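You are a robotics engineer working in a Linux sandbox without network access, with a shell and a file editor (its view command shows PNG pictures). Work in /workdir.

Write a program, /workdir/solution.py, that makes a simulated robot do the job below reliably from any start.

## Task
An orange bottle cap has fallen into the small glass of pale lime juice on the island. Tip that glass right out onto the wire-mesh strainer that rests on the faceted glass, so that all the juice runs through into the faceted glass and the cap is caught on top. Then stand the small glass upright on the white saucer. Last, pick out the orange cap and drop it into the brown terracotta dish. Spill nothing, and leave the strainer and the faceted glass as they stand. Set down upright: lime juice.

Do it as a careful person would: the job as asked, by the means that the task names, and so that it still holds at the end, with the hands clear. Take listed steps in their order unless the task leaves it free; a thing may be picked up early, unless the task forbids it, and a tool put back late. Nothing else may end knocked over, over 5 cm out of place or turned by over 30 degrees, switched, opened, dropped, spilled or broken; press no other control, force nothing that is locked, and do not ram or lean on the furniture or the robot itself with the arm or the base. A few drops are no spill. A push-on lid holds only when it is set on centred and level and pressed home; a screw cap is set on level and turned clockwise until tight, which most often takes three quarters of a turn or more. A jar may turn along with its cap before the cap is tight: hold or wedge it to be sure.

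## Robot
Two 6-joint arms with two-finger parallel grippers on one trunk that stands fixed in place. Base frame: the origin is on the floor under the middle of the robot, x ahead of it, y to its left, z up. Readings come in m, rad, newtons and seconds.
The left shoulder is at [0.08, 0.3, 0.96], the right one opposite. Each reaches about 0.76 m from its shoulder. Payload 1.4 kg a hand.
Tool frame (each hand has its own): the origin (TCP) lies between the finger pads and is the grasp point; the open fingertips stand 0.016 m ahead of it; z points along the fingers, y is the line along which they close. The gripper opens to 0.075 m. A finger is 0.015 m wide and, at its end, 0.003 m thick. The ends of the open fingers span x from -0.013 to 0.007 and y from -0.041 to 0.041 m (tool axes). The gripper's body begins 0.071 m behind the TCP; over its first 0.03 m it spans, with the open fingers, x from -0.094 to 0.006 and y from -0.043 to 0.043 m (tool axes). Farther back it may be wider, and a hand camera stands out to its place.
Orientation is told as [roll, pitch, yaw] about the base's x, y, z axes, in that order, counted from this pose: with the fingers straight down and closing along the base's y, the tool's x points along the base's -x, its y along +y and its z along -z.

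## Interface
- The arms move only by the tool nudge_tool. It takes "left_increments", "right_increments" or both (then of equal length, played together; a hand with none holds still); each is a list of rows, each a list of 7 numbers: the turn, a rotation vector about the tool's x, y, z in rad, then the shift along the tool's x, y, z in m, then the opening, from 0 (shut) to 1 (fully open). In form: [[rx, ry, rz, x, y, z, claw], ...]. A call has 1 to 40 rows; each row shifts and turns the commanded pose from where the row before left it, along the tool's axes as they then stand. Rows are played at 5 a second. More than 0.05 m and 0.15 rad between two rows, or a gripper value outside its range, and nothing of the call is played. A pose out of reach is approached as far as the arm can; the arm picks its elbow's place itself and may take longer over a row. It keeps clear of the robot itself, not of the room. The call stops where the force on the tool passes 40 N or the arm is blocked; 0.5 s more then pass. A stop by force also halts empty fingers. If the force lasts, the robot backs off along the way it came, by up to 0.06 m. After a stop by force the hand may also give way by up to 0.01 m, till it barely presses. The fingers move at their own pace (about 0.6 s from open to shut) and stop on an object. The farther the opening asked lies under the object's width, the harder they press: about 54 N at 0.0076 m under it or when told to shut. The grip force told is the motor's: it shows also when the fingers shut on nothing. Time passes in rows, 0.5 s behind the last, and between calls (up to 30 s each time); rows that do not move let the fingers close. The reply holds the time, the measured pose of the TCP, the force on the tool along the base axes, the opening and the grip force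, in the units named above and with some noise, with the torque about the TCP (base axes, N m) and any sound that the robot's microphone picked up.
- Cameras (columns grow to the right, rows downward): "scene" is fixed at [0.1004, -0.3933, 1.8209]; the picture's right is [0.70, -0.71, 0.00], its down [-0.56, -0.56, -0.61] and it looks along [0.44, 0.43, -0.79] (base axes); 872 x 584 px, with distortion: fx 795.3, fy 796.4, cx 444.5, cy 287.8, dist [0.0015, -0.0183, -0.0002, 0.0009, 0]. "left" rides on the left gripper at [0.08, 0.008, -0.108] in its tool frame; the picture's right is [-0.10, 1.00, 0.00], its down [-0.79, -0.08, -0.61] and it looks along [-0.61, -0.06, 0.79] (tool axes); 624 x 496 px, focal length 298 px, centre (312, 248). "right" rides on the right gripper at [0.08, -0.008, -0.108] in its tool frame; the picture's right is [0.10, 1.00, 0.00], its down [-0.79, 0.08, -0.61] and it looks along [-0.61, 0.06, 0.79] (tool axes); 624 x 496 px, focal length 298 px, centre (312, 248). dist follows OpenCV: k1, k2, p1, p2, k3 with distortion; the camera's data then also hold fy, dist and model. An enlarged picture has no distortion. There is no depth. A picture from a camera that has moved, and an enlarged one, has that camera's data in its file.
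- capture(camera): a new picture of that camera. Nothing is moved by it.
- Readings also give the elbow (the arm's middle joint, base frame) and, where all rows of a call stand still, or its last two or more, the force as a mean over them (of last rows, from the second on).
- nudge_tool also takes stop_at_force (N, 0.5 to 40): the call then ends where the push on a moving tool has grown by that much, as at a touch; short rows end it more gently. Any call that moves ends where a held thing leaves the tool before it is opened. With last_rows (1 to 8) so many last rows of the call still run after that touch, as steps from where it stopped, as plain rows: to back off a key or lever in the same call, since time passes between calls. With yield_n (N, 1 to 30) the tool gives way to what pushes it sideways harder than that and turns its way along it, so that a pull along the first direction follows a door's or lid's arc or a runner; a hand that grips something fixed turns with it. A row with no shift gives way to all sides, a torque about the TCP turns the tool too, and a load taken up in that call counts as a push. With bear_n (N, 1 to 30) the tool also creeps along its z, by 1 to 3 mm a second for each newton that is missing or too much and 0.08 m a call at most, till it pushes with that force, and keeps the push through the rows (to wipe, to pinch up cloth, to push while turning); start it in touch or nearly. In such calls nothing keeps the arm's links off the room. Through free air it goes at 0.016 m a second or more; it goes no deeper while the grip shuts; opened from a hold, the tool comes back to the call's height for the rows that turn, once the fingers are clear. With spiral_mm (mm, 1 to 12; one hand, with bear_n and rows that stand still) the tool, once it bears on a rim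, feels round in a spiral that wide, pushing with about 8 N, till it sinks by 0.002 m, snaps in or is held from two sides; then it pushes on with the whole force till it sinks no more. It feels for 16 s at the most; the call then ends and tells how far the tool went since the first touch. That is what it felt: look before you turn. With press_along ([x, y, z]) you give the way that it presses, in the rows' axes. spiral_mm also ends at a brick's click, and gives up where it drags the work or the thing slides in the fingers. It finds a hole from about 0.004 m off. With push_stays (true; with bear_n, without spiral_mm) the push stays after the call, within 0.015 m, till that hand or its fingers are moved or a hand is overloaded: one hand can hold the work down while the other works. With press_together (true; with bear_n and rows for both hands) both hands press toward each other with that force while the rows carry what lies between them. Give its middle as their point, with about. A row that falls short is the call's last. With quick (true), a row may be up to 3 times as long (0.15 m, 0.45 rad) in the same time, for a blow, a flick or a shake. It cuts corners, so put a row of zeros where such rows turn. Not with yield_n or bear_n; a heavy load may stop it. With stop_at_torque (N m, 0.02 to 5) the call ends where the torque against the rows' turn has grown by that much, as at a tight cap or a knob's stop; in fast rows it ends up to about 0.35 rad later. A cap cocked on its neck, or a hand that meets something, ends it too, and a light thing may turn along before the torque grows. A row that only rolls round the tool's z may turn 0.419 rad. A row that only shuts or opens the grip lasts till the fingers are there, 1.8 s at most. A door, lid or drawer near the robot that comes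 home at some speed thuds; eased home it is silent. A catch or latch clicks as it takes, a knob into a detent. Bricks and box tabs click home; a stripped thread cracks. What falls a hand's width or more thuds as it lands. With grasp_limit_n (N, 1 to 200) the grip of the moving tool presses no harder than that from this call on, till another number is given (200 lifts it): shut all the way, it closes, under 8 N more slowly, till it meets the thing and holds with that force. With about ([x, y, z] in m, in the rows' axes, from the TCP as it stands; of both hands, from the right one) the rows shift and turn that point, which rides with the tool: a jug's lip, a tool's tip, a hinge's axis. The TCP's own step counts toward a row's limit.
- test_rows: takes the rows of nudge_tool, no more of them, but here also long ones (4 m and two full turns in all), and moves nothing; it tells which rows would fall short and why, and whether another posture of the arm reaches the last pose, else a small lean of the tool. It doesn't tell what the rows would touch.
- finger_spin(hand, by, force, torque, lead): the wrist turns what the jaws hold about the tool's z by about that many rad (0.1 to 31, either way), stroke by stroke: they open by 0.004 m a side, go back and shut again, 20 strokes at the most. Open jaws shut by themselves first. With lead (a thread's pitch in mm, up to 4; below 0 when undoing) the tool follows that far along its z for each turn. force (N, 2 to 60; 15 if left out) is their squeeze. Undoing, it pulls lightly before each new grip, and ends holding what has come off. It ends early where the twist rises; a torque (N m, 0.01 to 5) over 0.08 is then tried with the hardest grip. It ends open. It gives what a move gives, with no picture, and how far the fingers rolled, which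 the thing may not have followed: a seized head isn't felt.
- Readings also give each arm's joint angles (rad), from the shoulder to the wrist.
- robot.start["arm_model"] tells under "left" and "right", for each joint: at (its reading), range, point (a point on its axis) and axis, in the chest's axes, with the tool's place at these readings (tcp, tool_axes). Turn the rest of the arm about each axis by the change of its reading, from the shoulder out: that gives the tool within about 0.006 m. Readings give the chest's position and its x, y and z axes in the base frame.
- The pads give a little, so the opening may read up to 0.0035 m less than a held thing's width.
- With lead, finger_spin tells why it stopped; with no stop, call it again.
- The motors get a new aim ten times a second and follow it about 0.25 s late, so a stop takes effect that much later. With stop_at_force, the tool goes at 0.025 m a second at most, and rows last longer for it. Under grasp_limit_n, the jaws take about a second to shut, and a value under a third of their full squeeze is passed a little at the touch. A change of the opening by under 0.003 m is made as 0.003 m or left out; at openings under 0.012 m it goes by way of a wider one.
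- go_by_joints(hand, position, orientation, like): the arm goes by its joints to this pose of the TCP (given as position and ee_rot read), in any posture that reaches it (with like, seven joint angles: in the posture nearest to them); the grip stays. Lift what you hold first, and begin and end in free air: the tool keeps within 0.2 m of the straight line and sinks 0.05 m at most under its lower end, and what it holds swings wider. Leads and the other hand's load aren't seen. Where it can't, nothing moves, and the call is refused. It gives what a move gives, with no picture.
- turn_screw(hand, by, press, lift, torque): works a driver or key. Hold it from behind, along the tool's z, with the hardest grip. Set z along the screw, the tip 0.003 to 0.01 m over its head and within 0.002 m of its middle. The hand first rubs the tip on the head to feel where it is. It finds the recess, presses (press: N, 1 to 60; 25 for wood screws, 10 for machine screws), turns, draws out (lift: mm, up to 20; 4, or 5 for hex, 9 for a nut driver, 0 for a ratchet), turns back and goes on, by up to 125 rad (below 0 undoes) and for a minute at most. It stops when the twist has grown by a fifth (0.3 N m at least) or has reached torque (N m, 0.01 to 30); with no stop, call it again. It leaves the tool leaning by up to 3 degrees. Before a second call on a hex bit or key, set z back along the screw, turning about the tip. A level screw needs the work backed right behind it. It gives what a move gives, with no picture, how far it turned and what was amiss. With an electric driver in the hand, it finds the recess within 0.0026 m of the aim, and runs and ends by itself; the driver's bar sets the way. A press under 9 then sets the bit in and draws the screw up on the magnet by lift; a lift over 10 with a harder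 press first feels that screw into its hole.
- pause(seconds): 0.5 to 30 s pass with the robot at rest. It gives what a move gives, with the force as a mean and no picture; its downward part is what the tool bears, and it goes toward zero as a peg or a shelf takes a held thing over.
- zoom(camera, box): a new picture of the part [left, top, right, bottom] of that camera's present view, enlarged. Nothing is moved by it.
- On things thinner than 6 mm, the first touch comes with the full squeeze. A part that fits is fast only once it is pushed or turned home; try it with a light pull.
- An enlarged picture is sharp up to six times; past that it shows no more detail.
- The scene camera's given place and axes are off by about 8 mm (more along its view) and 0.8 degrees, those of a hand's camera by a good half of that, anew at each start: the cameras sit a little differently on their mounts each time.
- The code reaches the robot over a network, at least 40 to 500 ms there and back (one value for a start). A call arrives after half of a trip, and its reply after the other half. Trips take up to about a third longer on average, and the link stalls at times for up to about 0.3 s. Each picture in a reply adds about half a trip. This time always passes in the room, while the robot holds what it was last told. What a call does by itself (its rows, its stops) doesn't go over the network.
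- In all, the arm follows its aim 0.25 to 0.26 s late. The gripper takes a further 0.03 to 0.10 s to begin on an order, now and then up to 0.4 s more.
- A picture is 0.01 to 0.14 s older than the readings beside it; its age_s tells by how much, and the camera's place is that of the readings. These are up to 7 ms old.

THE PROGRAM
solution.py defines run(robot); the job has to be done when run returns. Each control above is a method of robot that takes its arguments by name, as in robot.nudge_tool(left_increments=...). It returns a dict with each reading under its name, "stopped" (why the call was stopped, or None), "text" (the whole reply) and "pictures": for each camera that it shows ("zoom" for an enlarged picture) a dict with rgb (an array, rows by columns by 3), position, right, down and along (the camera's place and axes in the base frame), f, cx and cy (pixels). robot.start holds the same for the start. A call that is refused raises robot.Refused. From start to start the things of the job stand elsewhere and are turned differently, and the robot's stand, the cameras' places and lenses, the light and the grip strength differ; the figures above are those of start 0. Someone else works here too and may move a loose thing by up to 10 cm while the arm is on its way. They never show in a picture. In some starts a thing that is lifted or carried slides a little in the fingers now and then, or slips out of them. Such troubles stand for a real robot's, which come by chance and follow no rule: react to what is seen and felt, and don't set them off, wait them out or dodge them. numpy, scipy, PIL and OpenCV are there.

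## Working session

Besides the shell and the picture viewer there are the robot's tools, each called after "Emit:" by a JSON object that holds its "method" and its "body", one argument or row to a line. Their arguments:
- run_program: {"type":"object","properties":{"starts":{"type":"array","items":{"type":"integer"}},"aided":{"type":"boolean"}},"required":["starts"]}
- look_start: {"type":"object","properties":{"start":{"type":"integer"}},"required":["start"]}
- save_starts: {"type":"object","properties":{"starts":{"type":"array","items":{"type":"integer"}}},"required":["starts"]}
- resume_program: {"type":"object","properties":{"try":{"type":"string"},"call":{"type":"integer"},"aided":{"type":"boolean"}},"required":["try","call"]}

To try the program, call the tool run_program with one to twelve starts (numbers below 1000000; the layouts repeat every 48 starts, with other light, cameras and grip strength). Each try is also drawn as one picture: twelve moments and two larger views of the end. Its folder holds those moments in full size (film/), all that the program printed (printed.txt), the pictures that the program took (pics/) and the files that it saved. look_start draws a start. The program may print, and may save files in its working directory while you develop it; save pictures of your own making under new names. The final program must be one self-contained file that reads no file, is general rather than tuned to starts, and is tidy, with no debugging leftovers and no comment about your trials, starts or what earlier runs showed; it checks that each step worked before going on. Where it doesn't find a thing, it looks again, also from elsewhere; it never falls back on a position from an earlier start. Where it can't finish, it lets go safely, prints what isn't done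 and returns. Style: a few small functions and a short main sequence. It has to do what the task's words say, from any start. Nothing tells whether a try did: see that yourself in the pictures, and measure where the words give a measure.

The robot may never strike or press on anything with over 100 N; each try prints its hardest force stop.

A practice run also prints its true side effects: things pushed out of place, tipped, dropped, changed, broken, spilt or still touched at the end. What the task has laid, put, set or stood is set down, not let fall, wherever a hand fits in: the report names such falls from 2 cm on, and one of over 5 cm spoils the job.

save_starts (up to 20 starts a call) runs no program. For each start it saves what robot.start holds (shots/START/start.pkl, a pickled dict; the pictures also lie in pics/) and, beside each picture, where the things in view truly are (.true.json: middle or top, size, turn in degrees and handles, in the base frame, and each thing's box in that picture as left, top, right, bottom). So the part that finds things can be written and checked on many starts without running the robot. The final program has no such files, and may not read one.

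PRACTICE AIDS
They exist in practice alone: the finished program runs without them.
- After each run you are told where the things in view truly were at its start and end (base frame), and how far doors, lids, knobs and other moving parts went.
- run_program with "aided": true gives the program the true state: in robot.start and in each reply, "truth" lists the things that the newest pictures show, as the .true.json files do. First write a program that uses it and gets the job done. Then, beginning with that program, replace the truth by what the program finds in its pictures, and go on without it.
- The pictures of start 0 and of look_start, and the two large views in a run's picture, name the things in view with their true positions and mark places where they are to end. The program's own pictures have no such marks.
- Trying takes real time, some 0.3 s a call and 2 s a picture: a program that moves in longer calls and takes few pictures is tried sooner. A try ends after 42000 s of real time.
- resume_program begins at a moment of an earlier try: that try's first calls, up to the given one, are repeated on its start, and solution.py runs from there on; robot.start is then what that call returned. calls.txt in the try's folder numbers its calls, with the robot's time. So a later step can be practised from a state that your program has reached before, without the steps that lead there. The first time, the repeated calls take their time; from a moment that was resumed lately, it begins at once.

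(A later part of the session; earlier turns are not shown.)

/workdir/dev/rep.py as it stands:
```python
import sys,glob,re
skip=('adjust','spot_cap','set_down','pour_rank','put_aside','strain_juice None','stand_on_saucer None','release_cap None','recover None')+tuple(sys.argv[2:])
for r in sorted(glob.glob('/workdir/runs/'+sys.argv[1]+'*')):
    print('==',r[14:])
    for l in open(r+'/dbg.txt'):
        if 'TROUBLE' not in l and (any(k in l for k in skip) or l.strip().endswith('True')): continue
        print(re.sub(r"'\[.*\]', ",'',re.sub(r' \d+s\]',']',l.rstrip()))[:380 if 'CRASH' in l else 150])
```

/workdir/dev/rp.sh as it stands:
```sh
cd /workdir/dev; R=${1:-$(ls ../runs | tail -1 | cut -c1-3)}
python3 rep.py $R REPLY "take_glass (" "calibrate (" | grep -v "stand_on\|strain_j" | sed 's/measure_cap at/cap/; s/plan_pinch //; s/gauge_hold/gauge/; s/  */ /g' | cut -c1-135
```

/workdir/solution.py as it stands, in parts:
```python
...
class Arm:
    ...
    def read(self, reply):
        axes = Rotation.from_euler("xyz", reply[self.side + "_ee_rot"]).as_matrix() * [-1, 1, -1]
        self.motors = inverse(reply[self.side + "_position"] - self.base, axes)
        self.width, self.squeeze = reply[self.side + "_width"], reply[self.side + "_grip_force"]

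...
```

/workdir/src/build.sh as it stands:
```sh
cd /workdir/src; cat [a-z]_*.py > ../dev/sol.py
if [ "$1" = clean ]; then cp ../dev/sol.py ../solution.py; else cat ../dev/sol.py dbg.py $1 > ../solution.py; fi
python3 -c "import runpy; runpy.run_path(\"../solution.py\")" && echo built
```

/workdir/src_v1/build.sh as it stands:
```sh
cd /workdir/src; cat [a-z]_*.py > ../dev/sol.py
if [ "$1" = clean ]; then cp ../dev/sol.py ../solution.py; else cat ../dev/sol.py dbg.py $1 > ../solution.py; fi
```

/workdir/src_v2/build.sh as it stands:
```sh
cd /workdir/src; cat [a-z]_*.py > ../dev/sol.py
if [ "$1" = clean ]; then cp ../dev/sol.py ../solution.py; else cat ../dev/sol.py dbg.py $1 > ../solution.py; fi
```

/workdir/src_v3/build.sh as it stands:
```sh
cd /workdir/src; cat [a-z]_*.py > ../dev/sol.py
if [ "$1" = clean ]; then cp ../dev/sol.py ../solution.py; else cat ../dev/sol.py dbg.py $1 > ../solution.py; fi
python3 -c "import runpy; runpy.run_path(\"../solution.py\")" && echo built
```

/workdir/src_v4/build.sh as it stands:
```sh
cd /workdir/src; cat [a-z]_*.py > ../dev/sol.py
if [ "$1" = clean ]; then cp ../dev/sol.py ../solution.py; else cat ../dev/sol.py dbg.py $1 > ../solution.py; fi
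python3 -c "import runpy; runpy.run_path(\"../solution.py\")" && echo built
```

```bash
cd /workdir/dev && sh rp.sh 036
```

```text
== 036_start105
[33] still_there glass False
[57] gauge 9 33 5 (was 10 33) fit [-4. 5.] 40 true [-3. 4.] 40
[89] still_there glass False
[136] cap [ 2.7 -0.9 76.1] axis 33 el 0 true [ 2. -1. 77.] axis 31 tilt 90
[136] left margin 2.1 w 30.8 held [12.2 0. 18.1] pitch 23 tilt 0 skew 0
[136] right margin 3.6 w 38.5 held [ 6.3 -0. 14.3] pitch 57 tilt -4 skew 89
[136] left margin 2.8 w 29.8 held [12. -0. 16.2] pitch 24 tilt 0 skew 0
[176] cap [ 1.4 -2.1 77.6] axis 30 el 2 true [ 2. -1. 77.] axis 31 tilt 90
[176] left margin 2.0 w 33.1 held [12.2 -0. 16.6] pitch 21 tilt 0 skew 2
[186] take_cap 0.0231
== 036_start140
[50] gauge 13 40 -1 (was 10 33) fit [ 4. -0.] 37 true [-4. 5.] 40
[59] gauge 11 35 3 (was 13 40) fit [-1. 3.] 41 true [-3. 5.] 43
[67] gauge 9 33 5 (was 11 35) fit [-4. 5.] 41 true [-3. 5.] 41
[142] cap [-0.4 2.5 77.1] axis 118 el 0 true [ 0. 2. 77.] axis 119 tilt 90
[142] left margin -1.7 w 37.7 held [11.6 0. 12.7] pitch 17 tilt 0 skew 89
[142] right margin 4.1 w 34.5 held [10.5 0. 16.7] pitch 39 tilt 0 skew 0
[142] left margin 2.6 w 29.6 held [12.1 -0. 16.7] pitch 24 tilt 0 skew 0
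[142] right margin 4.1 w 34.5 held [10.5 0. 16.7] pitch 39 tilt 0 skew 0
[157] take_cap 0.0232
[166] hand_over None
[185] cap [ 2.3 3. 77.4] axis 60 el 2 true [ 3. 3. 77.] axis 61 tilt 90
[185] left margin 1.6 w 32.0 held [12. 0. 17.9] pitch 24 tilt 1 skew 4
[185] right margin 1.7 w 34.5 held [11.6 0. 16.5] pitch 27 tilt 3 skew 7
[185] left margin 2.6 w 29.6 held [12.1 -0. 16.7] pitch 24 tilt 0 skew 0
[234] cap [ 2.2 3.2 76.7] axis 61 el 0 true [ 3. 3. 77.] axis 61 tilt 90
[234] left margin 1.3 w 30.4 held [12.6 0. 18.4] pitch 22 tilt 2 skew 1
[248] take_cap 0.0232
== 036_start57
[55] gauge 10 34 4 (was 10 33) fit [-3. 4.] 39 true [-4. 4.] 40
[127] cap [ 3.5 3.8 73.6] axis 70 el 87 true [ 3. 4. 73.] axis 130 tilt 180
[127] left margin -1.4 w 37.9 held [11.3 0. 13.1] pitch 25 tilt 2 skew 89
[127] right margin 3.5 w 38.2 held [ 6.2 0. 15.1] pitch 53 tilt 0 skew 89
[127] left margin 2.9 w 29.6 held [11.8 0. 16.5] pitch 25 tilt 0 skew 0
[127] right margin 3.5 w 38.2 held [ 6.2 0. 15.1] pitch 53 tilt 0 skew 89
[139] take_cap 0.0315
[149] hand_over None
[170] cap [-36.4 219.8 11.9] axis 3 el 89 true [-37. 219. 12.] axis 119 tilt 180
[170] left margin 4.7 w 40.3 held [ 4. -0. 13.6] pitch 58 tilt 0 skew 89
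[170] right margin 4.6 w 40.3 held [ 5.2 -0. 13. ] pitch 47 tilt 0 skew 89
[170] left margin 2.9 w 29.6 held [11.8 0. 16.5] pitch 25 tilt 0 skew 0
[217] cap [-36.5 219.2 10.7] axis 170 el 85 true [-37. 219. 12.] axis 119 tilt 180
[217] left margin 4.6 w 40.4 held [ 5.2 -0. 14. ] pitch 40 tilt 0 skew 89
[227] take_cap 0.0313
== 036_start9
[51] gauge 13 33 5 (was 10 33) fit [-4. 4.] 37 true [0. 4.] 36
[124] cap [-3.8 -2.8 76.2] axis 69 el 0 true [-4. -3. 77.] axis 70 tilt 90
[124] left margin 0.7 w 34.0 held [13.7 -0. 16.5] pitch 20 tilt -2 skew 2
[124] right margin 3.0 w 32.7 held [10.7 -0. 14.2] pitch 51 tilt 0 skew 0
[124] left margin 2.6 w 29.6 held [12.1 -0. 16.6] pitch 24 tilt 0 skew 0
[124] right margin 3.0 w 32.7 held [10.7 -0. 14.2] pitch 51 tilt 0 skew 0
[132] take_cap 0.0234
[140] hand_over None
[156] cap [ 5.8 -1.4 75.7] axis 50 el 0 true [ 6. -2. 77.] axis 49 tilt 90
[156] left margin 2.1 w 30.0 held [12.9 0. 13.1] pitch 22 tilt 0 skew 0
[156] right margin 5.0 w 34.2 held [ 9.8 0. 14.9] pitch 42 tilt 0 skew 0
[156] left margin 2.6 w 29.6 held [12.1 -0. 16.6] pitch 24 tilt 0 skew 0
[198] cap [ 6.5 -2.3 77.1] axis 51 el 0 true [ 6. -2. 77.] axis 49 tilt 90
[198] left margin 2.7 w 31.7 held [11.9 -0. 17. ] pitch 23 tilt 0 skew 0
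[211] take_cap 0.0228
```

View /workdir/runs/036_start57/film.png

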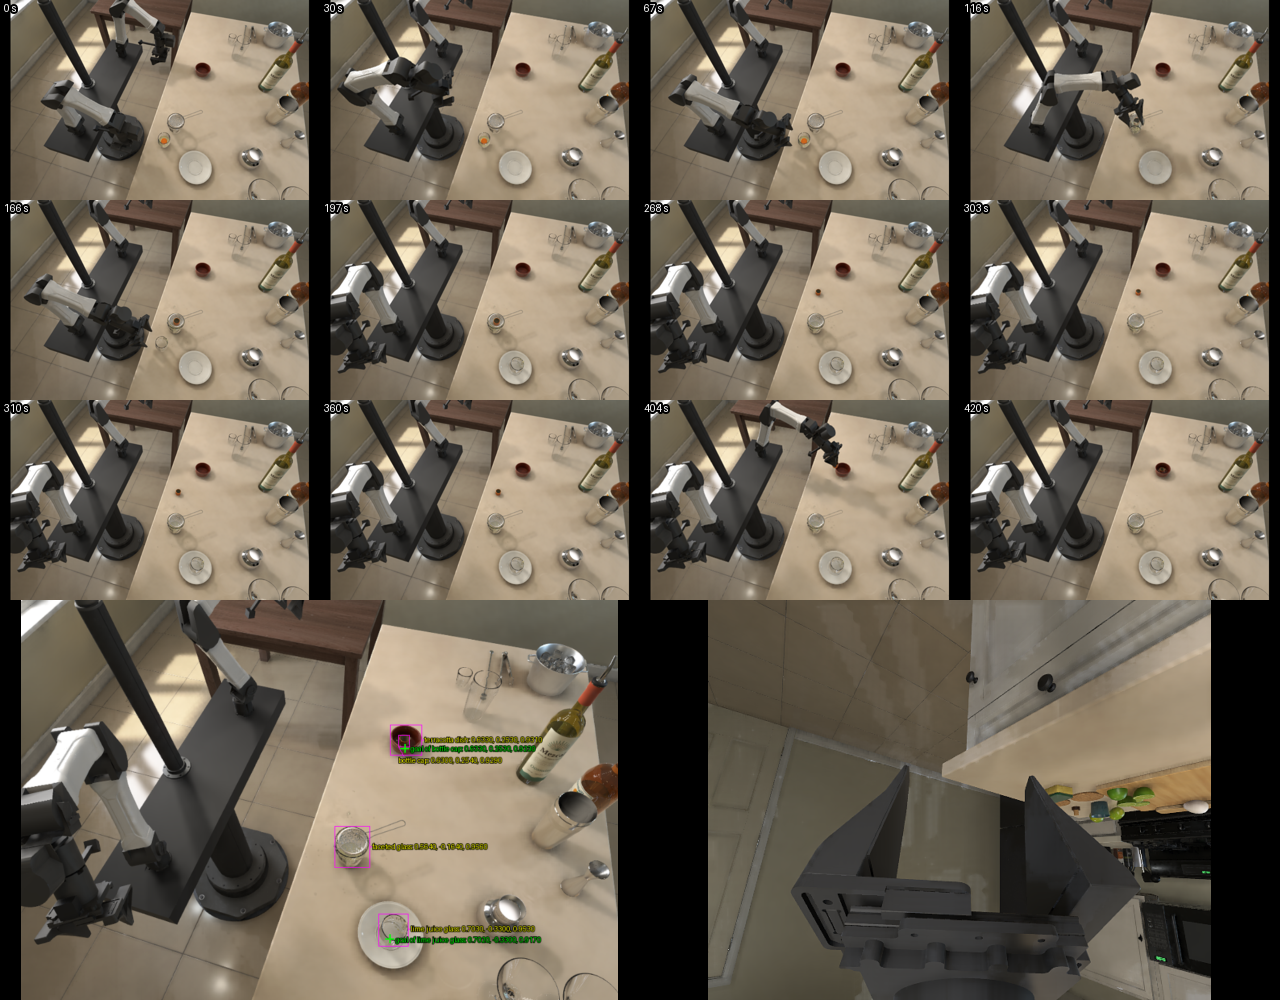

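```bash
cd /workdir/src && cp -r ../src ../src_v5 && sh build.sh clean && awk 'length>120' ../solution.py; wc -l ../solution.py; python3 -m pyflakes ../solution.py 2>&1 | head; python3 - <<'E'
import re,collections
s=open('/workdir/solution.py').read()
import ast
t=ast.parse(s)
names=collections.Counter(re.findall(r'[A-Za-z_]\w*',s))
for n in ast.walk(t):
    if isinstance(n,(ast.FunctionDef,ast.ClassDef)) and names[n.name]<2: print('unused',n.name)
    if isinstance(n,ast.Name) and isinstance(n.ctx,ast.Store) and names[n.id]<2: print('unused',n.id)
    if isinstance(n,ast.Attribute) and isinstance(n.ctx,ast.Store) and names[n.attr]<2: print('unused',n.attr)
E
```

```text
built
1197 ../solution.py
python3.13: No module named pyflakes
unused run
```

Emit:
{"method": "run_program", "body": {
  "starts": [1000,1001,1002,1003,1004,1005,1006,1007,1008,1009,1010,1011]
}}

```text
start 1000: the program ran to its end; ended at 280 s after 159 calls; force stops 0; side effects: none; picture: runs/037_start1000/film.png
truly, at the start (base frame, m): lime juice glass middle [0.535, -0.131, 0.962], turned -94.0 degrees; faceted glass middle [0.576, 0.08, 0.971], turned -161.0 degrees; salt saucer top [0.663, -0.207, 0.932], turned 171.0 degrees; bottle cap middle [0.535, -0.131, 0.944], turned -94.0 degrees; terracotta dish middle [0.523, 0.245, 0.945], turned 151.0 degrees; saucer middle [0.663, -0.207, 0.936], turned 171.0 degrees; tea strainer middle [0.612, 0.048, 1.017], turned 138.0 degrees; right island unit drawer middle [0.675, -0.522, 0.789], slid to 0.0 (shut 0.0, open 0.475); left middle island unit door middle [0.528, 0.214, 0.518], turned to 0.0 degrees (shut 0.0, open 108.0)
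truly, at the end (base frame, m): lime juice glass middle [0.663, -0.206, 0.968], turned -95.0 degrees; faceted glass middle [0.576, 0.08, 0.971], turned -161.0 degrees; salt saucer top [0.663, -0.207, 0.932], turned 171.0 degrees; bottle cap middle [0.521, 0.248, 0.948], turned -136.0 degrees; terracotta dish middle [0.523, 0.245, 0.945], turned 151.0 degrees
truly, parts that move: right island unit drawer slides from 0 (shut) to 475 (open) mm: 0 at the start, 0 to 0 on the way, 0 at the end; left middle island unit door turns from 0 (shut) to 108 (open) degrees: 0 at the start, 0 to 0 on the way, 0 at the end; right middle island unit door turns from 0 (shut) to 108 (open) degrees: 0 at the start, 0 to 0 on the way, 0 at the end

start 1001: the program ran to its end; ended at 294 s after 164 calls; force stops 0; side effects: none; picture: runs/037_start1001/film.png
truly, at the start (base frame, m): lime juice glass middle [0.542, -0.271, 0.956], turned -88.0 degrees; faceted glass middle [0.622, -0.045, 0.965], turned 11.0 degrees; salt saucer top [0.691, -0.364, 0.926], turned -19.0 degrees; terracotta dish middle [0.627, 0.159, 0.939], turned -96.0 degrees; saucer middle [0.691, -0.364, 0.93], turned -19.0 degrees; tea strainer middle [0.59, -0.009, 1.011], turned -49.0 degrees; right middle island unit door middle [0.508, -0.217, 0.512], turned to 0.0 degrees (shut 0.0, open 108.0); top left island unit drawer middle [0.68, 0.514, 0.782], slid to 0.0 (shut 0.0, open 0.475)
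truly, at the end (base frame, m): lime juice glass middle [0.691, -0.364, 0.962], turned -97.0 degrees; faceted glass middle [0.622, -0.045, 0.965], turned 11.0 degrees; salt saucer top [0.691, -0.364, 0.926], turned -19.0 degrees; bottle cap middle [0.615, 0.147, 0.941], turned -147.0 degrees; terracotta dish middle [0.627, 0.159, 0.939], turned -96.0 degrees
truly, parts that move: right middle island unit door turns from 0 (shut) to 108 (open) degrees: 0 at the start, 0 to 0 on the way, 0 at the end; top left island unit drawer slides from 0 (shut) to 475 (open) mm: 0 at the start, 0 to 0 on the way, 0 at the end

start 1002: the program ran to its end; ended at 283 s after 154 calls; force stops 0; side effects: none; picture: runs/037_start1002/film.png
truly, at the start (base frame, m): lime juice glass middle [0.556, -0.183, 0.964], turned -90.0 degrees; faceted glass middle [0.525, 0.102, 0.973], turned -152.0 degrees; salt saucer top [0.699, -0.256, 0.934], turned 95.0 degrees; bottle cap middle [0.556, -0.183, 0.946], turned -90.0 degrees; terracotta dish middle [0.529, 0.3, 0.948], turned -168.0 degrees; tea strainer middle [0.566, 0.076, 1.019], turned 148.0 degrees; saucer middle [0.699, -0.256, 0.938], turned 95.0 degrees; left middle island unit door middle [0.523, 0.161, 0.52], turned to 0.0 degrees (shut 0.0, open 108.0)
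truly, at the end (base frame, m): lime juice glass middle [0.696, -0.255, 0.97], turned -99.0 degrees; faceted glass middle [0.525, 0.102, 0.973], turned -152.0 degrees; bottle cap middle [0.543, 0.314, 0.95], turned 45.0 degrees; terracotta dish middle [0.529, 0.3, 0.948], turned -168.0 degrees
truly, parts that move: left middle island unit door turns from 0 (shut) to 108 (open) degrees: 0 at the start, 0 to 0 on the way, 0 at the end; right middle island unit door turns from 0 (shut) to 108 (open) degrees: 0 at the start, 0 to 0 on the way, 0 at the end; top left island unit drawer slides from 0 (shut) to 475 (open) mm: 0 at the start, 0 to 0 on the way, 0 at the end

start 1003: the program ran to its end; ended at 351 s after 191 calls; force stops 0; side effects: none; picture: runs/037_start1003/film.png
truly, at the start (base frame, m): lime juice glass middle [0.556, -0.198, 0.949], turned -89.0 degrees; faceted glass middle [0.68, 0.01, 0.958], turned 156.0 degrees; salt saucer top [0.713, -0.307, 0.919], turned -141.0 degrees; terracotta dish middle [0.534, 0.312, 0.932], turned 52.0 degrees; saucer middle [0.713, -0.307, 0.923], turned -141.0 degrees; tea strainer middle [0.685, -0.038, 1.004], turned 96.0 degrees; right middle island unit door middle [0.524, -0.143, 0.505], turned to 0.0 degrees (shut 0.0, open 108.0); left middle island unit door middle [0.519, 0.146, 0.505], turned to 0.0 degrees (shut 0.0, open 108.0); top left island unit drawer middle [0.709, 0.585, 0.775], slid to 0.0 (shut 0.0, open 0.475); right island unit drawer middle [0.73, -0.575, 0.776], slid to 0.0 (shut 0.0, open 0.475)
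truly, at the end (base frame, m): lime juice glass middle [0.714, -0.307, 0.955], turned -92.0 degrees; faceted glass middle [0.68, 0.01, 0.958], turned 156.0 degrees; salt saucer top [0.713, -0.307, 0.919], turned -141.0 degrees; bottle cap middle [0.541, 0.294, 0.937], turned -177.0 degrees; terracotta dish middle [0.534, 0.312, 0.932], turned 52.0 degrees
truly, parts that move: right middle island unit door turns from 0 (shut) to 108 (open) degrees: 0 at the start, 0 to 0 on the way, 0 at the end; left middle island unit door turns from 0 (shut) to 108 (open) degrees: 0 at the start, 0 to 0 on the way, 0 at the end; top left island unit drawer slides from 0 (shut) to 475 (open) mm: 0 at the start, 0 to 0 on the way, 0 at the end; right island unit drawer slides from 0 (shut) to 475 (open) mm: 0 at the start, 0 to 0 on the way, 0 at the end

start 1004: the program ran to its end; ended at 478 s after 263 calls; force stops 0; side effects: none; picture: runs/037_start1004/film.png
truly, at the start (base frame, m): lime juice glass middle [0.501, -0.258, 0.958], turned -128.0 degrees; faceted glass middle [0.65, -0.08, 0.967], turned -164.0 degrees; salt saucer top [0.555, -0.459, 0.928], turned -100.0 degrees; terracotta dish middle [0.811, 0.132, 0.942], turned 40.0 degrees; saucer middle [0.555, -0.459, 0.932], turned -100.0 degrees; lime half middle [0.502, -0.783, 0.953], turned -48.0 degrees; lime half middle [0.549, -0.748, 0.953], turned -128.0 degrees
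truly, at the end (base frame, m): lime juice glass middle [0.557, -0.459, 0.964], turned -151.0 degrees; faceted glass middle [0.65, -0.08, 0.967], turned -164.0 degrees; salt saucer top [0.555, -0.459, 0.928], turned -100.0 degrees; bottle cap middle [0.81, 0.136, 0.944], turned 168.0 degrees; terracotta dish middle [0.811, 0.132, 0.942], turned 40.0 degrees; saucer middle [0.555, -0.459, 0.932], turned -100.0 degrees; sponge middle [0.344, -0.847, 0.939]; lime half middle [0.502, -0.783, 0.953], turned -48.0 degrees
truly, parts that move: right middle island unit door turns from 0 (shut) to 108 (open) degrees: 0 at the start, 0 to 0 on the way, 0 at the end; right island unit drawer slides from 0 (shut) to 475 (open) mm: 0 at the start, 0 to 0 on the way, 0 at the end
Trouble: the fingers slid up the glass.

start 1005: the program ran to its end; ended at 568 s after 339 calls; force stops 0; side effects: lime glass tipped; picture: runs/037_start1005/film.png
truly, at the start (base frame, m): lime juice glass middle [0.446, -0.213, 0.953], turned -87.0 degrees; faceted glass middle [0.48, -0.033, 0.962], turned -29.0 degrees; salt saucer top [0.63, -0.259, 0.923], turned 170.0 degrees; terracotta dish middle [0.53, 0.253, 0.937], turned 22.0 degrees; saucer middle [0.63, -0.259, 0.927], turned 170.0 degrees; right island unit drawer middle [0.633, -0.583, 0.78], slid to 0.0 (shut 0.0, open 0.475); tea strainer middle [0.48, 0.016, 1.009], turned -89.0 degrees; top left island unit drawer middle [0.571, 0.575, 0.78], slid to 0.0 (shut 0.0, open 0.475); right middle island unit door middle [0.412, -0.159, 0.51], turned to 0.0 degrees (shut 0.0, open 108.0)
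truly, at the end (base frame, m): lime juice glass middle [0.38, -0.177, 0.947], turned 10.0 degrees; faceted glass middle [0.48, -0.033, 0.962], turned -29.0 degrees; salt saucer top [0.631, -0.259, 0.923], turned 170.0 degrees; bottle cap middle [0.486, -0.032, 0.995], turned 18.0 degrees; terracotta dish middle [0.53, 0.253, 0.937], turned 22.0 degrees
truly, parts that move: right island unit drawer slides from 0 (shut) to 475 (open) mm: 0 at the start, 0 to 0 on the way, 0 at the end; top left island unit drawer slides from 0 (shut) to 475 (open) mm: 0 at the start, 0 to 0 on the way, 0 at the end; right middle island unit door turns from 0 (shut) to 108 (open) degrees: 0 at the start, 0 to 0 on the way, 0 at the end
Trouble: stopped in row 8 (right hand): the held thing left the tool; the commanded pose is now the measured one.
Trouble: the fingers missed the glass.
Trouble: the glass cannot be taken in a suitable hold.
Trouble: the glass cannot be taken in a suitable hold.
Trouble: the glass cannot be taken in a suitable hold.
Trouble: the glass cannot be taken in a suitable hold.
Trouble: the glass cannot be taken in a suitable hold.
Trouble: the fingers missed the glass.
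Not done: stand the glass on the saucer; put the cap in the dish.

start 1006: the program ran to its end; ended at 490 s after 255 calls; force stops 0; side effects: none; picture: runs/037_start1006/film.png
truly, at the start (base frame, m): lime juice glass middle [0.62, -0.208, 0.963], turned -86.0 degrees; faceted glass middle [0.575, -0.027, 0.972], turned -104.0 degrees; salt saucer top [0.781, -0.248, 0.933], turned -155.0 degrees; terracotta dish middle [0.645, 0.327, 0.946], turned 87.0 degrees; tea strainer middle [0.621, -0.014, 1.018], turned -164.0 degrees; saucer middle [0.781, -0.248, 0.937], turned -155.0 degrees; left middle island unit door middle [0.562, 0.132, 0.519], turned to 0.0 degrees (shut 0.0, open 108.0); right middle island unit door middle [0.584, -0.155, 0.519], turned to 0.0 degrees (shut 0.0, open 108.0); top left island unit drawer middle [0.727, 0.582, 0.789], slid to 0.0 (shut 0.0, open 0.475)
truly, at the end (base frame, m): lime juice glass middle [0.77, -0.246, 0.969], turned -90.0 degrees; faceted glass middle [0.576, -0.028, 0.972], turned -102.0 degrees; salt saucer top [0.781, -0.248, 0.933], turned -155.0 degrees; bottle cap middle [0.64, 0.33, 0.944], turned 71.0 degrees; terracotta dish middle [0.645, 0.327, 0.946], turned 87.0 degrees
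truly, parts that move: left middle island unit door turns from 0 (shut) to 108 (open) degrees: 0 at the start, 0 to 0 on the way, 0 at the end; right middle island unit door turns from 0 (shut) to 108 (open) degrees: 0 at the start, 0 to 0 on the way, 0 at the end; top left island unit drawer slides from 0 (shut) to 475 (open) mm: 0 at the start, 0 to 0 on the way, 0 at the end; second left island unit drawer slides from 0 (shut) to 475 (open) mm: 0 at the start, 0 to 0 on the way, 0 at the end
Trouble: the fingers missed the cap.

start 1007: the program ran to its end; ended at 305 s after 168 calls; force stops 0; side effects: none; picture: runs/037_start1007/film.png
truly, at the start (base frame, m): lime juice glass middle [0.454, -0.272, 0.959], turned -96.0 degrees; faceted glass middle [0.524, -0.127, 0.968], turned -177.0 degrees; salt saucer top [0.601, -0.348, 0.93], turned 56.0 degrees; terracotta dish middle [0.545, 0.114, 0.943], turned 173.0 degrees; saucer middle [0.601, -0.348, 0.933], turned 56.0 degrees; tea strainer middle [0.55, -0.168, 1.015], turned 123.0 degrees
truly, at the end (base frame, m): lime juice glass middle [0.609, -0.349, 0.966], turned -105.0 degrees; faceted glass middle [0.524, -0.127, 0.968], turned -177.0 degrees; salt saucer top [0.601, -0.348, 0.93], turned 56.0 degrees; bottle cap middle [0.533, 0.109, 0.946], turned 26.0 degrees; terracotta dish middle [0.545, 0.114, 0.943], turned 173.0 degrees
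truly, parts that move: right middle island unit door turns from 0 (shut) to 108 (open) degrees: 0 at the start, 0 to 0 on the way, 0 at the end
Trouble: stopped in row 2 (right hand): the held thing left the tool; the commanded pose is now the measured one.

start 1008: the program ran to its end; ended at 281 s after 155 calls; force stops 0; side effects: none; picture: runs/037_start1008/film.png
truly, at the start (base frame, m): lime juice glass middle [0.51, -0.292, 0.961], turned -95.0 degrees; faceted glass middle [0.495, -0.098, 0.97], turned 80.0 degrees; salt saucer top [0.676, -0.229, 0.931], turned -148.0 degrees; bottle cap middle [0.51, -0.292, 0.943], turned -95.0 degrees; terracotta dish middle [0.557, 0.186, 0.944], turned 131.0 degrees; tea strainer middle [0.45, -0.114, 1.016], turned 20.0 degrees; saucer middle [0.676, -0.229, 0.935], turned -148.0 degrees; top left island unit drawer middle [0.748, 0.47, 0.787], slid to 0.0 (shut 0.0, open 0.475); right middle island unit door middle [0.485, -0.233, 0.517], turned to 0.0 degrees (shut 0.0, open 108.0)
truly, at the end (base frame, m): lime juice glass middle [0.678, -0.229, 0.967], turned -97.0 degrees; faceted glass middle [0.495, -0.098, 0.97], turned 80.0 degrees; bottle cap middle [0.569, 0.192, 0.942], turned 4.0 degrees; terracotta dish middle [0.557, 0.186, 0.944], turned 131.0 degrees
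truly, parts that move: top left island unit drawer slides from 0 (shut) to 475 (open) mm: 0 at the start, 0 to 0 on the way, 0 at the end; right middle island unit door turns from 0 (shut) to 108 (open) degrees: 0 at the start, 0 to 0 on the way, 0 at the end

start 1009: the program ran to its end; ended at 502 s after 266 calls; force stops 0; side effects: lime glass tipped; picture: runs/037_start1009/film.png
truly, at the start (base frame, m): lime juice glass middle [0.538, -0.262, 0.952], turned -90.0 degrees; faceted glass middle [0.601, -0.04, 0.961], turned -68.0 degrees; salt saucer top [0.717, -0.362, 0.922], turned -86.0 degrees; bottle cap middle [0.538, -0.261, 0.934], turned -90.0 degrees; terracotta dish middle [0.645, 0.131, 0.936], turned -96.0 degrees; top left island unit drawer middle [0.712, 0.517, 0.778], slid to 0.0 (shut 0.0, open 0.475); tea strainer middle [0.631, -0.002, 1.007], turned -128.0 degrees; saucer middle [0.717, -0.362, 0.926], turned -86.0 degrees; right middle island unit door middle [0.507, -0.205, 0.508], turned to 0.0 degrees (shut 0.0, open 108.0)
truly, at the end (base frame, m): lime juice glass middle [0.667, -0.254, 0.946], turned -61.0 degrees; faceted glass middle [0.601, -0.04, 0.961], turned -68.0 degrees; salt saucer top [0.717, -0.362, 0.922], turned -86.0 degrees; bottle cap middle [0.605, -0.043, 0.993], turned 39.0 degrees; terracotta dish middle [0.645, 0.131, 0.936], turned -96.0 degrees
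truly, parts that move: top left island unit drawer slides from 0 (shut) to 475 (open) mm: 0 at the start, 0 to 0 on the way, 0 at the end; right middle island unit door turns from 0 (shut) to 108 (open) degrees: 0 at the start, 0 to 0 on the way, 0 at the end
Trouble: stopped in row 14 (right hand): the held thing left the tool; the commanded pose is now the measured one.
Trouble: the glass cannot be taken in a suitable hold.
Trouble: the glass cannot be taken in a suitable hold.
Trouble: the glass cannot be taken in a suitable hold.
Trouble: the glass cannot be taken in a suitable hold.
Trouble: the glass cannot be taken in a suitable hold.
Trouble: the glass cannot be taken in a suitable hold.
Trouble: the glass cannot be taken in a suitable hold.
Not done: stand the glass on the saucer; put the cap in the dish.

start 1010: the program ran to its end; ended at 304 s after 171 calls; force stops 0; side effects: none; picture: runs/037_start1010/film.png
truly, at the start (base frame, m): lime juice glass middle [0.427, -0.223, 0.946], turned -89.0 degrees; faceted glass middle [0.557, -0.015, 0.955], turned -64.0 degrees; salt saucer top [0.594, -0.179, 0.916], turned -88.0 degrees; bottle cap middle [0.426, -0.223, 0.929], turned -89.0 degrees; terracotta dish middle [0.414, 0.197, 0.93], turned 175.0 degrees; tea strainer middle [0.584, 0.025, 1.002], turned -124.0 degrees; pint glass middle [0.71, 0.484, 0.985], turned -89.0 degrees
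truly, at the end (base frame, m): lime juice glass middle [0.592, -0.178, 0.952], turned -72.0 degrees; faceted glass middle [0.557, -0.015, 0.955], turned -64.0 degrees; salt saucer top [0.594, -0.179, 0.916], turned -88.0 degrees; bottle cap middle [0.416, 0.208, 0.932], turned -110.0 degrees; terracotta dish middle [0.414, 0.197, 0.93], turned 175.0 degrees
truly, parts that move: right middle island unit door turns from 0 (shut) to 108 (open) degrees: 0 at the start, 0 to 0 on the way, 0 at the end; top left island unit drawer slides from 0 (shut) to 475 (open) mm: 0 at the start, 0 to 0 on the way, 0 at the end

start 1011: the program ran to its end; ended at 307 s after 153 calls; force stops 0; side effects: none; picture: runs/037_start1011/film.png
truly, at the start (base frame, m): lime juice glass middle [0.49, -0.249, 0.96], turned -85.0 degrees; faceted glass middle [0.493, -0.134, 0.969], turned -33.0 degrees; salt saucer top [0.664, -0.144, 0.931], turned 175.0 degrees; bottle cap middle [0.49, -0.249, 0.942], turned -85.0 degrees; terracotta dish middle [0.559, 0.127, 0.944], turned 146.0 degrees; tea strainer middle [0.496, -0.086, 1.016], turned -93.0 degrees; saucer middle [0.664, -0.144, 0.934], turned 175.0 degrees; right middle island unit door middle [0.454, -0.196, 0.517], turned to 0.0 degrees (shut 0.0, open 108.0); top left island unit drawer middle [0.59, 0.543, 0.787], slid to 0.0 (shut 0.0, open 0.475)
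truly, at the end (base frame, m): lime juice glass middle [0.665, -0.141, 0.967], turned -63.0 degrees; faceted glass middle [0.493, -0.134, 0.969], turned -33.0 degrees; bottle cap middle [0.559, 0.132, 0.947], turned -139.0 degrees; terracotta dish middle [0.559, 0.127, 0.944], turned 146.0 degrees
truly, parts that move: right middle island unit door turns from 0 (shut) to 108 (open) degrees: 0 at the start, 0 to 0 on the way, 0 at the end; top left island unit drawer slides from 0 (shut) to 475 (open) mm: 0 at the start, 0 to 0 on the way, 0 at the end
```

View /workdir/runs/037_start1005/film.png

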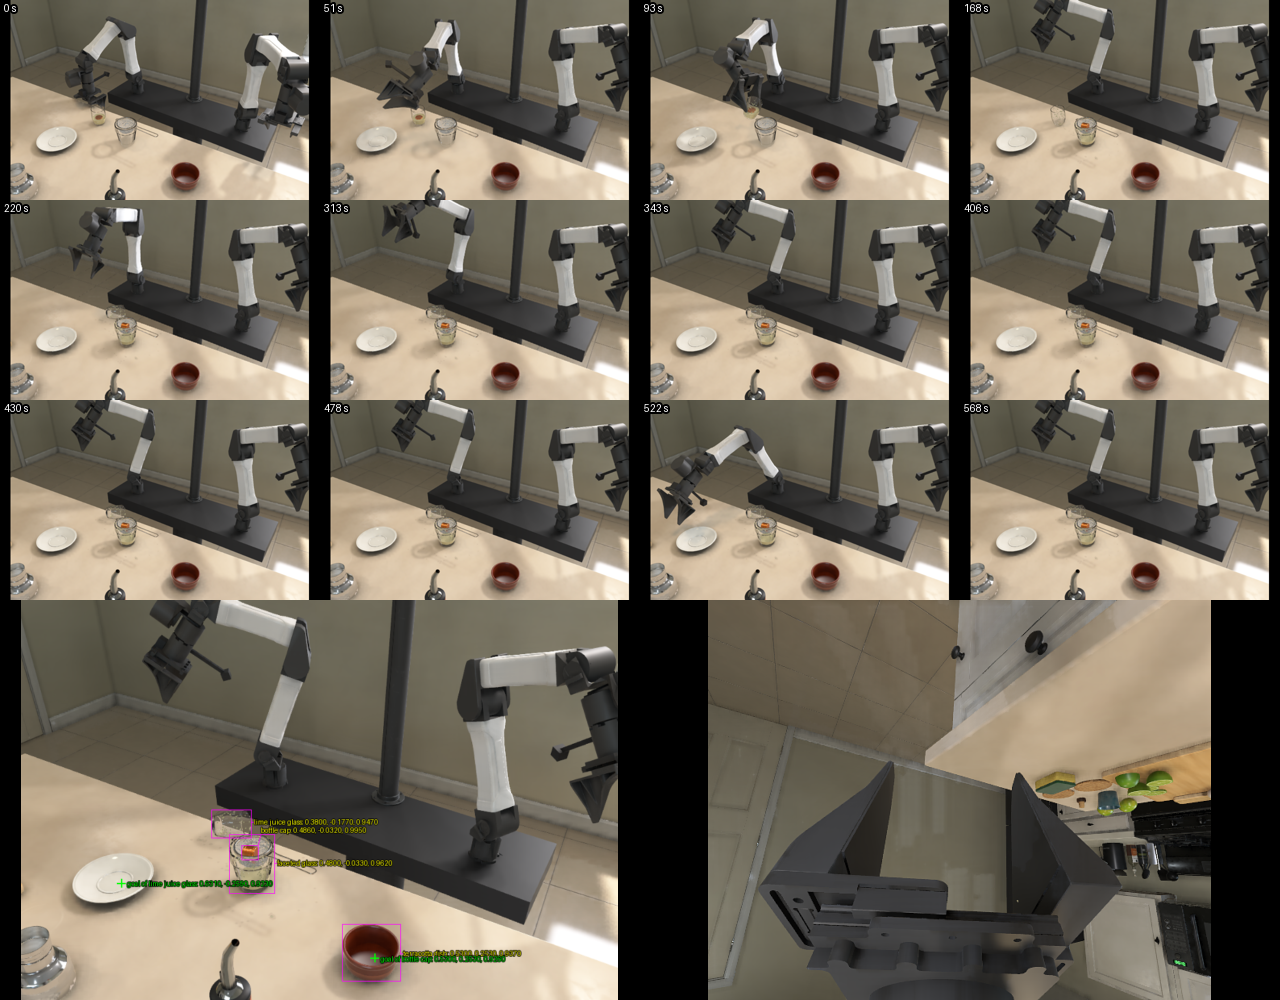

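View /workdir/runs/037_start1009/film.png

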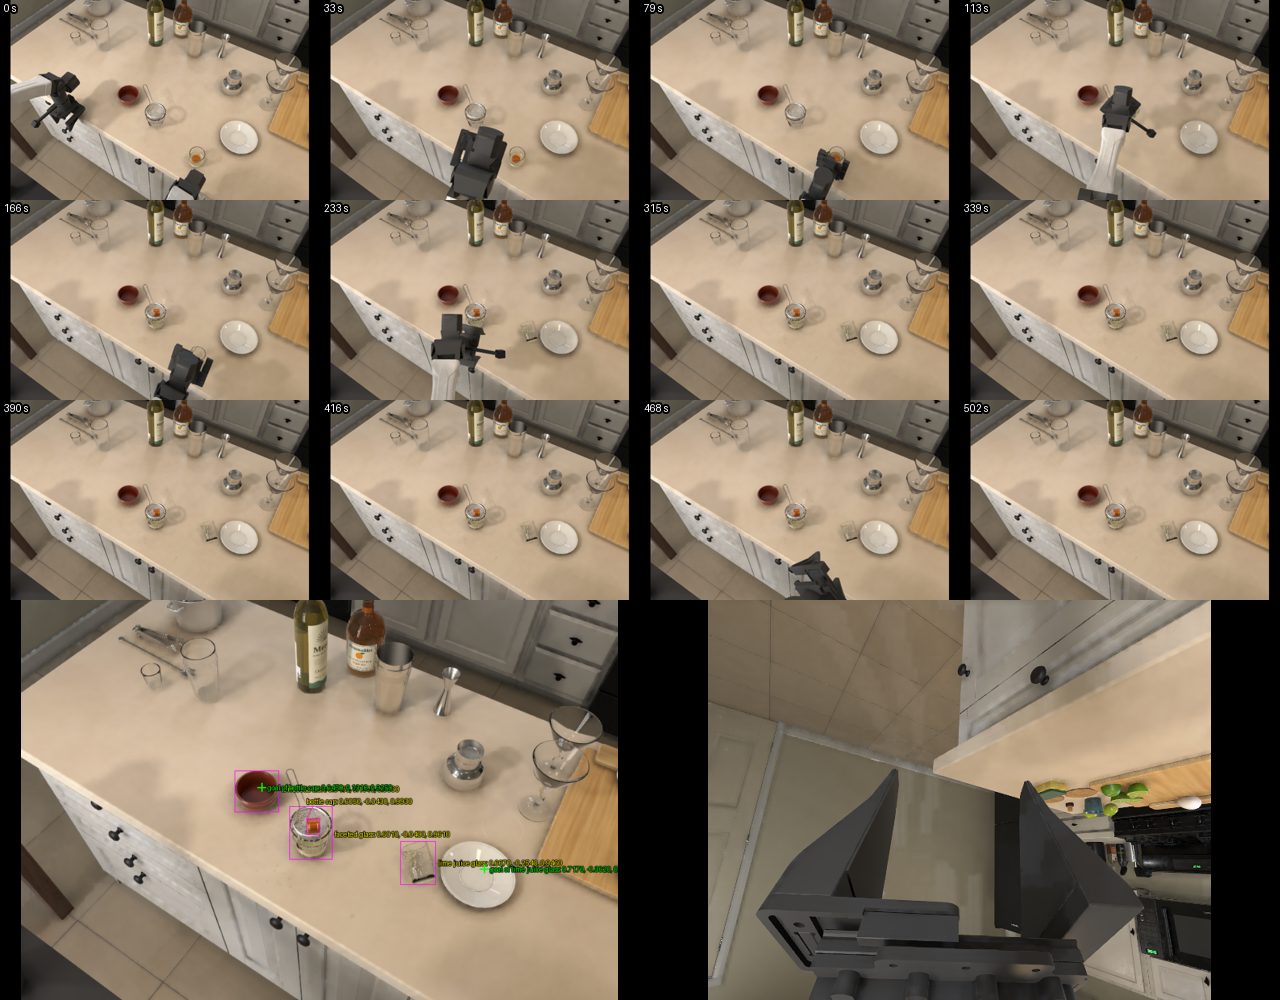

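```bash
cd /workdir/runs; ls 037_start1005; grep -n "left the" 037_start1005/calls.txt 037_start1009/calls.txt 037_start1007/calls.txt | cut -c1-250; sed -n 50,80p 037_start1005/calls.txt | cut -c1-120; cat ../dev/t21.py ../dev/an.py
```

```text
calls.txt
film
film.png
pics
printed.txt
solution.py
50 81.4 s nudge_tool
51 90.3 s nudge_tool
52 92.2 s nudge_tool
53 93.0 s nudge_tool
54 93.1 s capture
55 93.2 s zoom
56 96.0 s nudge_tool
57 96.1 s capture
58 96.2 s zoom
59 99.8 s nudge_tool
60 101.5 s nudge_tool
61 101.6 s capture
62 101.7 s zoom
63 104.5 s nudge_tool
64 104.6 s capture
65 104.7 s zoom
66 108.7 s nudge_tool
67 111.6 s nudge_tool
68 114.4 s nudge_tool
69 117.2 s nudge_tool
70 119.8 s nudge_tool
71 122.8 s nudge_tool
72 125.8 s nudge_tool
73 128.8 s nudge_tool
74 132.5 s pause
75 134.1 s nudge_tool
76 141.7 s nudge_tool
77 150.5 s nudge_tool
78 152.8 s nudge_tool
79 153.5 s nudge_tool
80 153.6 s capture
from an import *
for r in sorted(glob.glob('../runs/'+sys.argv[1]+'*')):
    L=load(r[8:]); TR={}; o=r[8:]; was=False
    for e in L:
        TR.update(e['truth']); j=job_of(e)
        if e['call']=='nudge_tool' and j.hold and e['stack'][-2]!='settle':
            g=TR['lime juice glass']; z0=TR['faceted glass']['centre'][2]-0.045; foot=g['centre'][2]-0.036-z0
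            o+=('\n  ' if not was else '')+' %d:%.0fN,z%.0f,h%.0f,t%d'%(e['n'],j.arm.squeeze,foot*1e3,(j.arm.pose()[0][2]-j.table-foot)*1e3,g['tilt'])+('!!' if e['reply']['stopped'] else '')
        was=bool(j.hold)
    print(o)
import sys,pickle,glob
from sol import *
np.set_printoptions(precision=1, suppress=True, linewidth=200)
def load(run): return pickle.load(open(glob.glob(f'/workdir/runs/{run}/log.pkl')[0],'rb'))
def job_of(e,robot=None):
    d,side,arms=pickle.loads(e['state']); j=Job.__new__(Job); vars(j).update(d); j.arms={}
    for s,v in arms.items():
        a=j.arms[s]=Arm.__new__(Arm); vars(a).update(v); a.errors=Errors(*a.errors); a.robot=robot
        if s+'_position' in e['reply']: a.read(e['reply'])
    j.arm=j.arms[side]; j.other_arm=j.arms['left' if side=='right' else 'right']; j.hold=j.hold and Hold(*j.hold); return j
class Rep:
    def __init__(s,e): s.e=e
    def capture(s,**k): return s.e['reply']
    zoom=capture
def view_of(e,j=None):
    j0=job_of(e,Rep(e)); v=View(j0.arm,e['kw']['camera'],e['kw'].get('box'))
    if j: v.correct(j.arm.errors)
    return v
def trace(run,a=0,b=9999):
    L=load(run); TR={}
    for i,e in enumerate(L):
        TR.update(e['truth']); j=job_of(e)
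        if not a<=e['n']<=b or e['call'] in('capture','zoom') or 'strainer' not in j.spots or 'faceted glass' not in TR: continue
        if i+1<len(L): j.arm.slack=job_of(L[i+1]).arm.slack
        F=np.array(TR['faceted glass']['centre'])-0.045*Z; p,R=j.arm.pose(); T=e['truth']; o='%d %.0fs %s w%.1f'%(e['n'],e['t'],'/'.join(x[:6] for x in e['stack'][-2:]),j.arm.width*1e3)
        if 'lime juice glass' in T:
            g=T['lime juice glass']; o+=' G %s tilt %d'%(((g['centre']-F)*1e3).round().astype(int),g['tilt'])
            if j.hold:
                f,A=glass_in_hand(j.hold); c=p+R@(f+0.036*A[:,2])-j.foot('strainer')
                o+=' err %s %d'%(((g['centre']-F-c)*1e3).round().astype(int),g['tilt']-round(np.arccos(R[2]@A[:,2])/DEG))
        if 'bottle cap' in T: o+=' cap %s %d'%(((T['bottle cap']['centre']-F)*1e3).round().astype(int),T['bottle cap']['tilt'])
        print(o)
if __name__=='__main__': trace(sys.argv[1],*map(int,sys.argv[2:]))
```

```bash
cd /workdir/runs; for s in 1005 1009 1007 1004; do echo == $s; awk '{printf "%s:%d%s ", $1,$2,substr($4,1,1)}' 037_start$s/calls.txt | cut -c250-1150; echo; done; ls 037_start1009/pics | head -100 | tr '\n' ' '
```

```text
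== 1005
6n 39:67n 40:68n 41:70n 42:71n 43:71n 44:73n 45:75n 46:76n 47:77n 48:79n 49:80n 50:81n 51:90n 52:92n 53:93n 54:93c 55:93z 56:96n 57:96c 58:96z 59:99n 60:101n 61:101c 62:101z 63:104n 64:104c 65:104z 66:108n 67:111n 68:114n 69:117n 70:119n 71:122n 72:125n 73:128n 74:132p 75:134n 76:141n 77:150n 78:152n 79:153n 80:153c 81:153z 82:153c 83:155n 84:156n 85:157n 86:158n 87:159n 88:163n 89:167n 90:167c 91:168z 92:172n 93:172c 94:172z 95:172c 96:176n 97:176c 98:177z 99:180n 100:181n 101:182n 102:182c 103:182z 104:183n 105:185n 106:186n 107:186n 108:188n 109:190n 110:191n 111:192n 112:192n 113:193n 114:196n 115:198p 116:199n 117:201n 118:203n 119:207n 120:207c 121:208c 122:215n 123:215n 124:215c 125:220n 126:220c 127:220z 128:224n 129:225n 130:225c 131:225z 132:225c 133:230n 134:230c 135:237n 136:238n 137:238c 138:238z 139:238z 140:243n 141:244n 142:244c 143:245z 144:248n 145:248c 146:248z 147:248c

== 1009
:76n 39:78n 40:79n 41:80n 42:82n 43:85n 44:86n 45:87n 46:94n 47:95n 48:95c 49:96z 50:99n 51:99c 52:99z 53:103n 54:104n 55:104c 56:105z 57:108n 58:108c 59:108z 60:112n 61:115n 62:118n 63:121n 64:124n 65:126n 66:128n 67:131n 68:134p 69:136n 70:143n 71:150n 72:153n 73:154n 74:154c 75:154z 76:154c 77:156n 78:157n 79:158n 80:159n 81:160n 82:161n 83:165n 84:170n 85:170c 86:170z 87:175n 88:176n 89:176c 90:176z 91:178n 92:179n 93:180n 94:181n 95:183n 96:184n 97:185n 98:186n 99:187n 100:191n 101:193p 102:194n 103:196n 104:198n 105:203n 106:203c 107:204c 108:210n 109:210c 110:215n 111:215c 112:216z 113:216z 114:216z 115:222n 116:223n 117:223c 118:224z 119:233n 120:234n 121:234c 122:238n 123:238c 124:246n 125:247n 126:248n 127:248c 128:248z 129:250p 130:251n 131:253n 132:254n 133:259n 134:259c 135:259c 136:266n 137:267n 138:267c 139:273n 140:274n 141:275n 142:275c 143:276z 144:278p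 145:279n 146:281n

== 1007
7n 39:78n 40:79n 41:81n 42:83n 43:84n 44:85n 45:85n 46:94n 47:97n 48:97c 49:97z 50:100n 51:100c 52:101z 53:105n 54:108n 55:111n 56:113n 57:116n 58:119n 59:122n 60:125n 61:129p 62:130n 63:138n 64:146n 65:149n 66:150n 67:150c 68:150z 69:150c 70:152n 71:153n 72:154n 73:156n 74:160n 75:164n 76:165n 77:165c 78:165z 79:169n 80:170n 81:171n 82:171c 83:171z 84:173n 85:174n 86:175n 87:176n 88:176n 89:179n 90:180n 91:181n 92:182n 93:183n 94:185p 95:187n 96:188n 97:190n 98:193n 99:194n 100:194c 101:199n 102:199c 103:199z 104:200n 105:202n 106:202n 107:203n 108:206n 109:207n 110:208n 111:209n 112:210n 113:215n 114:216n 115:217n 116:217c 117:217z 118:219n 119:220n 120:220n 121:222n 122:224n 123:229n 124:229c 125:229z 126:229c 127:230z 128:230c 129:230c 130:231z 131:231z 132:231c 133:231z 134:231c 135:232z 136:239n 137:240n 138:240c 139:241z 140:250n 141:251n 142:251c 143:251z 144:261n 145:262n 146:264

== 1004
:76n 39:78n 40:79n 41:81n 42:82n 43:85n 44:86n 45:92n 46:93n 47:93c 48:94z 49:97n 50:97c 51:97z 52:101n 53:105n 54:108n 55:111n 56:113n 57:117n 58:120n 59:123n 60:126p 61:128n 62:135n 63:141n 64:144n 65:144c 66:145z 67:145c 68:146n 69:148n 70:149n 71:150n 72:151n 73:155n 74:160n 75:160n 76:161c 77:161z 78:166n 79:166c 80:167z 81:168n 82:169n 83:170n 84:171n 85:173n 86:175n 87:176n 88:177n 89:179n 90:180n 91:180n 92:182n 93:183n 94:184p 95:186n 96:188n 97:189n 98:193n 99:194n 100:194c 101:195c 102:195z 103:200n 104:200n 105:201n 106:202c 107:202z 108:203n 109:205n 110:205n 111:206n 112:207n 113:209n 114:211n 115:212n 116:213n 117:214n 118:220n 119:221n 120:221n 121:222c 122:222z 123:224n 124:225n 125:226n 126:227n 127:229n 128:233n 129:234n 130:234c 131:234z 132:235c 133:235z 134:236c 135:236c 136:236z 137:237z 138:237c 139:237z 140:237c 141:238z 142:245n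 143:246n 144:247n 145:247c 146:248

000_left.json 000_left.png 000_right.json 000_right.png 000_scene.json 000_scene.png 004_scene.json 004_scene.png 005_zoom.json 005_zoom.png 006_scene.json 006_scene.png 007_zoom.json 007_zoom.png 008_scene.json 008_scene.png 009_zoom.json 009_zoom.png 010_scene.json 010_scene.png 011_zoom.json 011_zoom.png 012_scene.json 012_scene.png 016_right.json 016_right.png 020_right.json 020_right.png 024_right.json 024_right.png 027_right.json 027_right.png 030_right.json 030_right.png 033_right.json 033_right.png 036_scene.json 036_scene.png 038_scene.json 038_scene.png 039_zoom.json 039_zoom.png 059_scene.json 059_scene.png 060_zoom.json 060_zoom.png 062_right.json 062_right.png 063_zoom.json 063_zoom.png 067_scene.json 067_scene.png 068_zoom.json 068_zoom.png 070_right.json 070_right.png 071_zoom.json 071_zoom.png 092_scene.json 092_scene.png 093_zoom.json 093_zoom.png 094_scene.json 094_scene.png 104_scene.json 104_scene.png 105_zoom.json 105_zoom.png 108_scene.json 108_scene.png 109_zoom.json 109_zoom.png 127_scene.json 127_scene.png 128_scene.json 128_scene.png 130_right.json 130_right.png 133_right.json 133_right.png 134_zoom.json 134_zoom.png 135_zoom.json 135_zoom.png 136_zoom.json 136_zoom.png 139_right.json 139_right.png 140_zoom.json 140_zoom.png 144_right.json 144_right.png 146_right.json 146_right.png 151_right.json 151_right.png 152_zoom.json 152_zoom.png 158_scene.json 158_scene.png 
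```

```bash
cd /workdir/src && sh build.sh; ls ../dev | tr '\n' ' '
```

```text
built
a.jpg an.py an10.py an11.py an2.py an3.py an4.py an5.py an6.py an7.py an8.py an9.py col.py dry.py e1.py e2.py e3.py e4.py feas.py fit1.py fit2.py isl.py kin.py kin0.py lib0.py lib1.py m0.jpg m1.jpg m2.jpg m3.jpg mont.py p1.py p2.py plot.py rect.py rep.py rp.sh sol.py sol_old.py t1.py t10.py t11.py t12.py t13.py t14.py t15.py t16.py t17.py t18.py t19.py t2.py t20.py t21.py t22.py t23.py t24.py t3.py t4.py t5.py t6.py t7.py t8.py t9.py tab2.py table.py v0.py v1.py v10.py v11.py v2.py v3.py v4.py v5.py v6.py v7.py v8.py v9.py vis.py zm.py 
```

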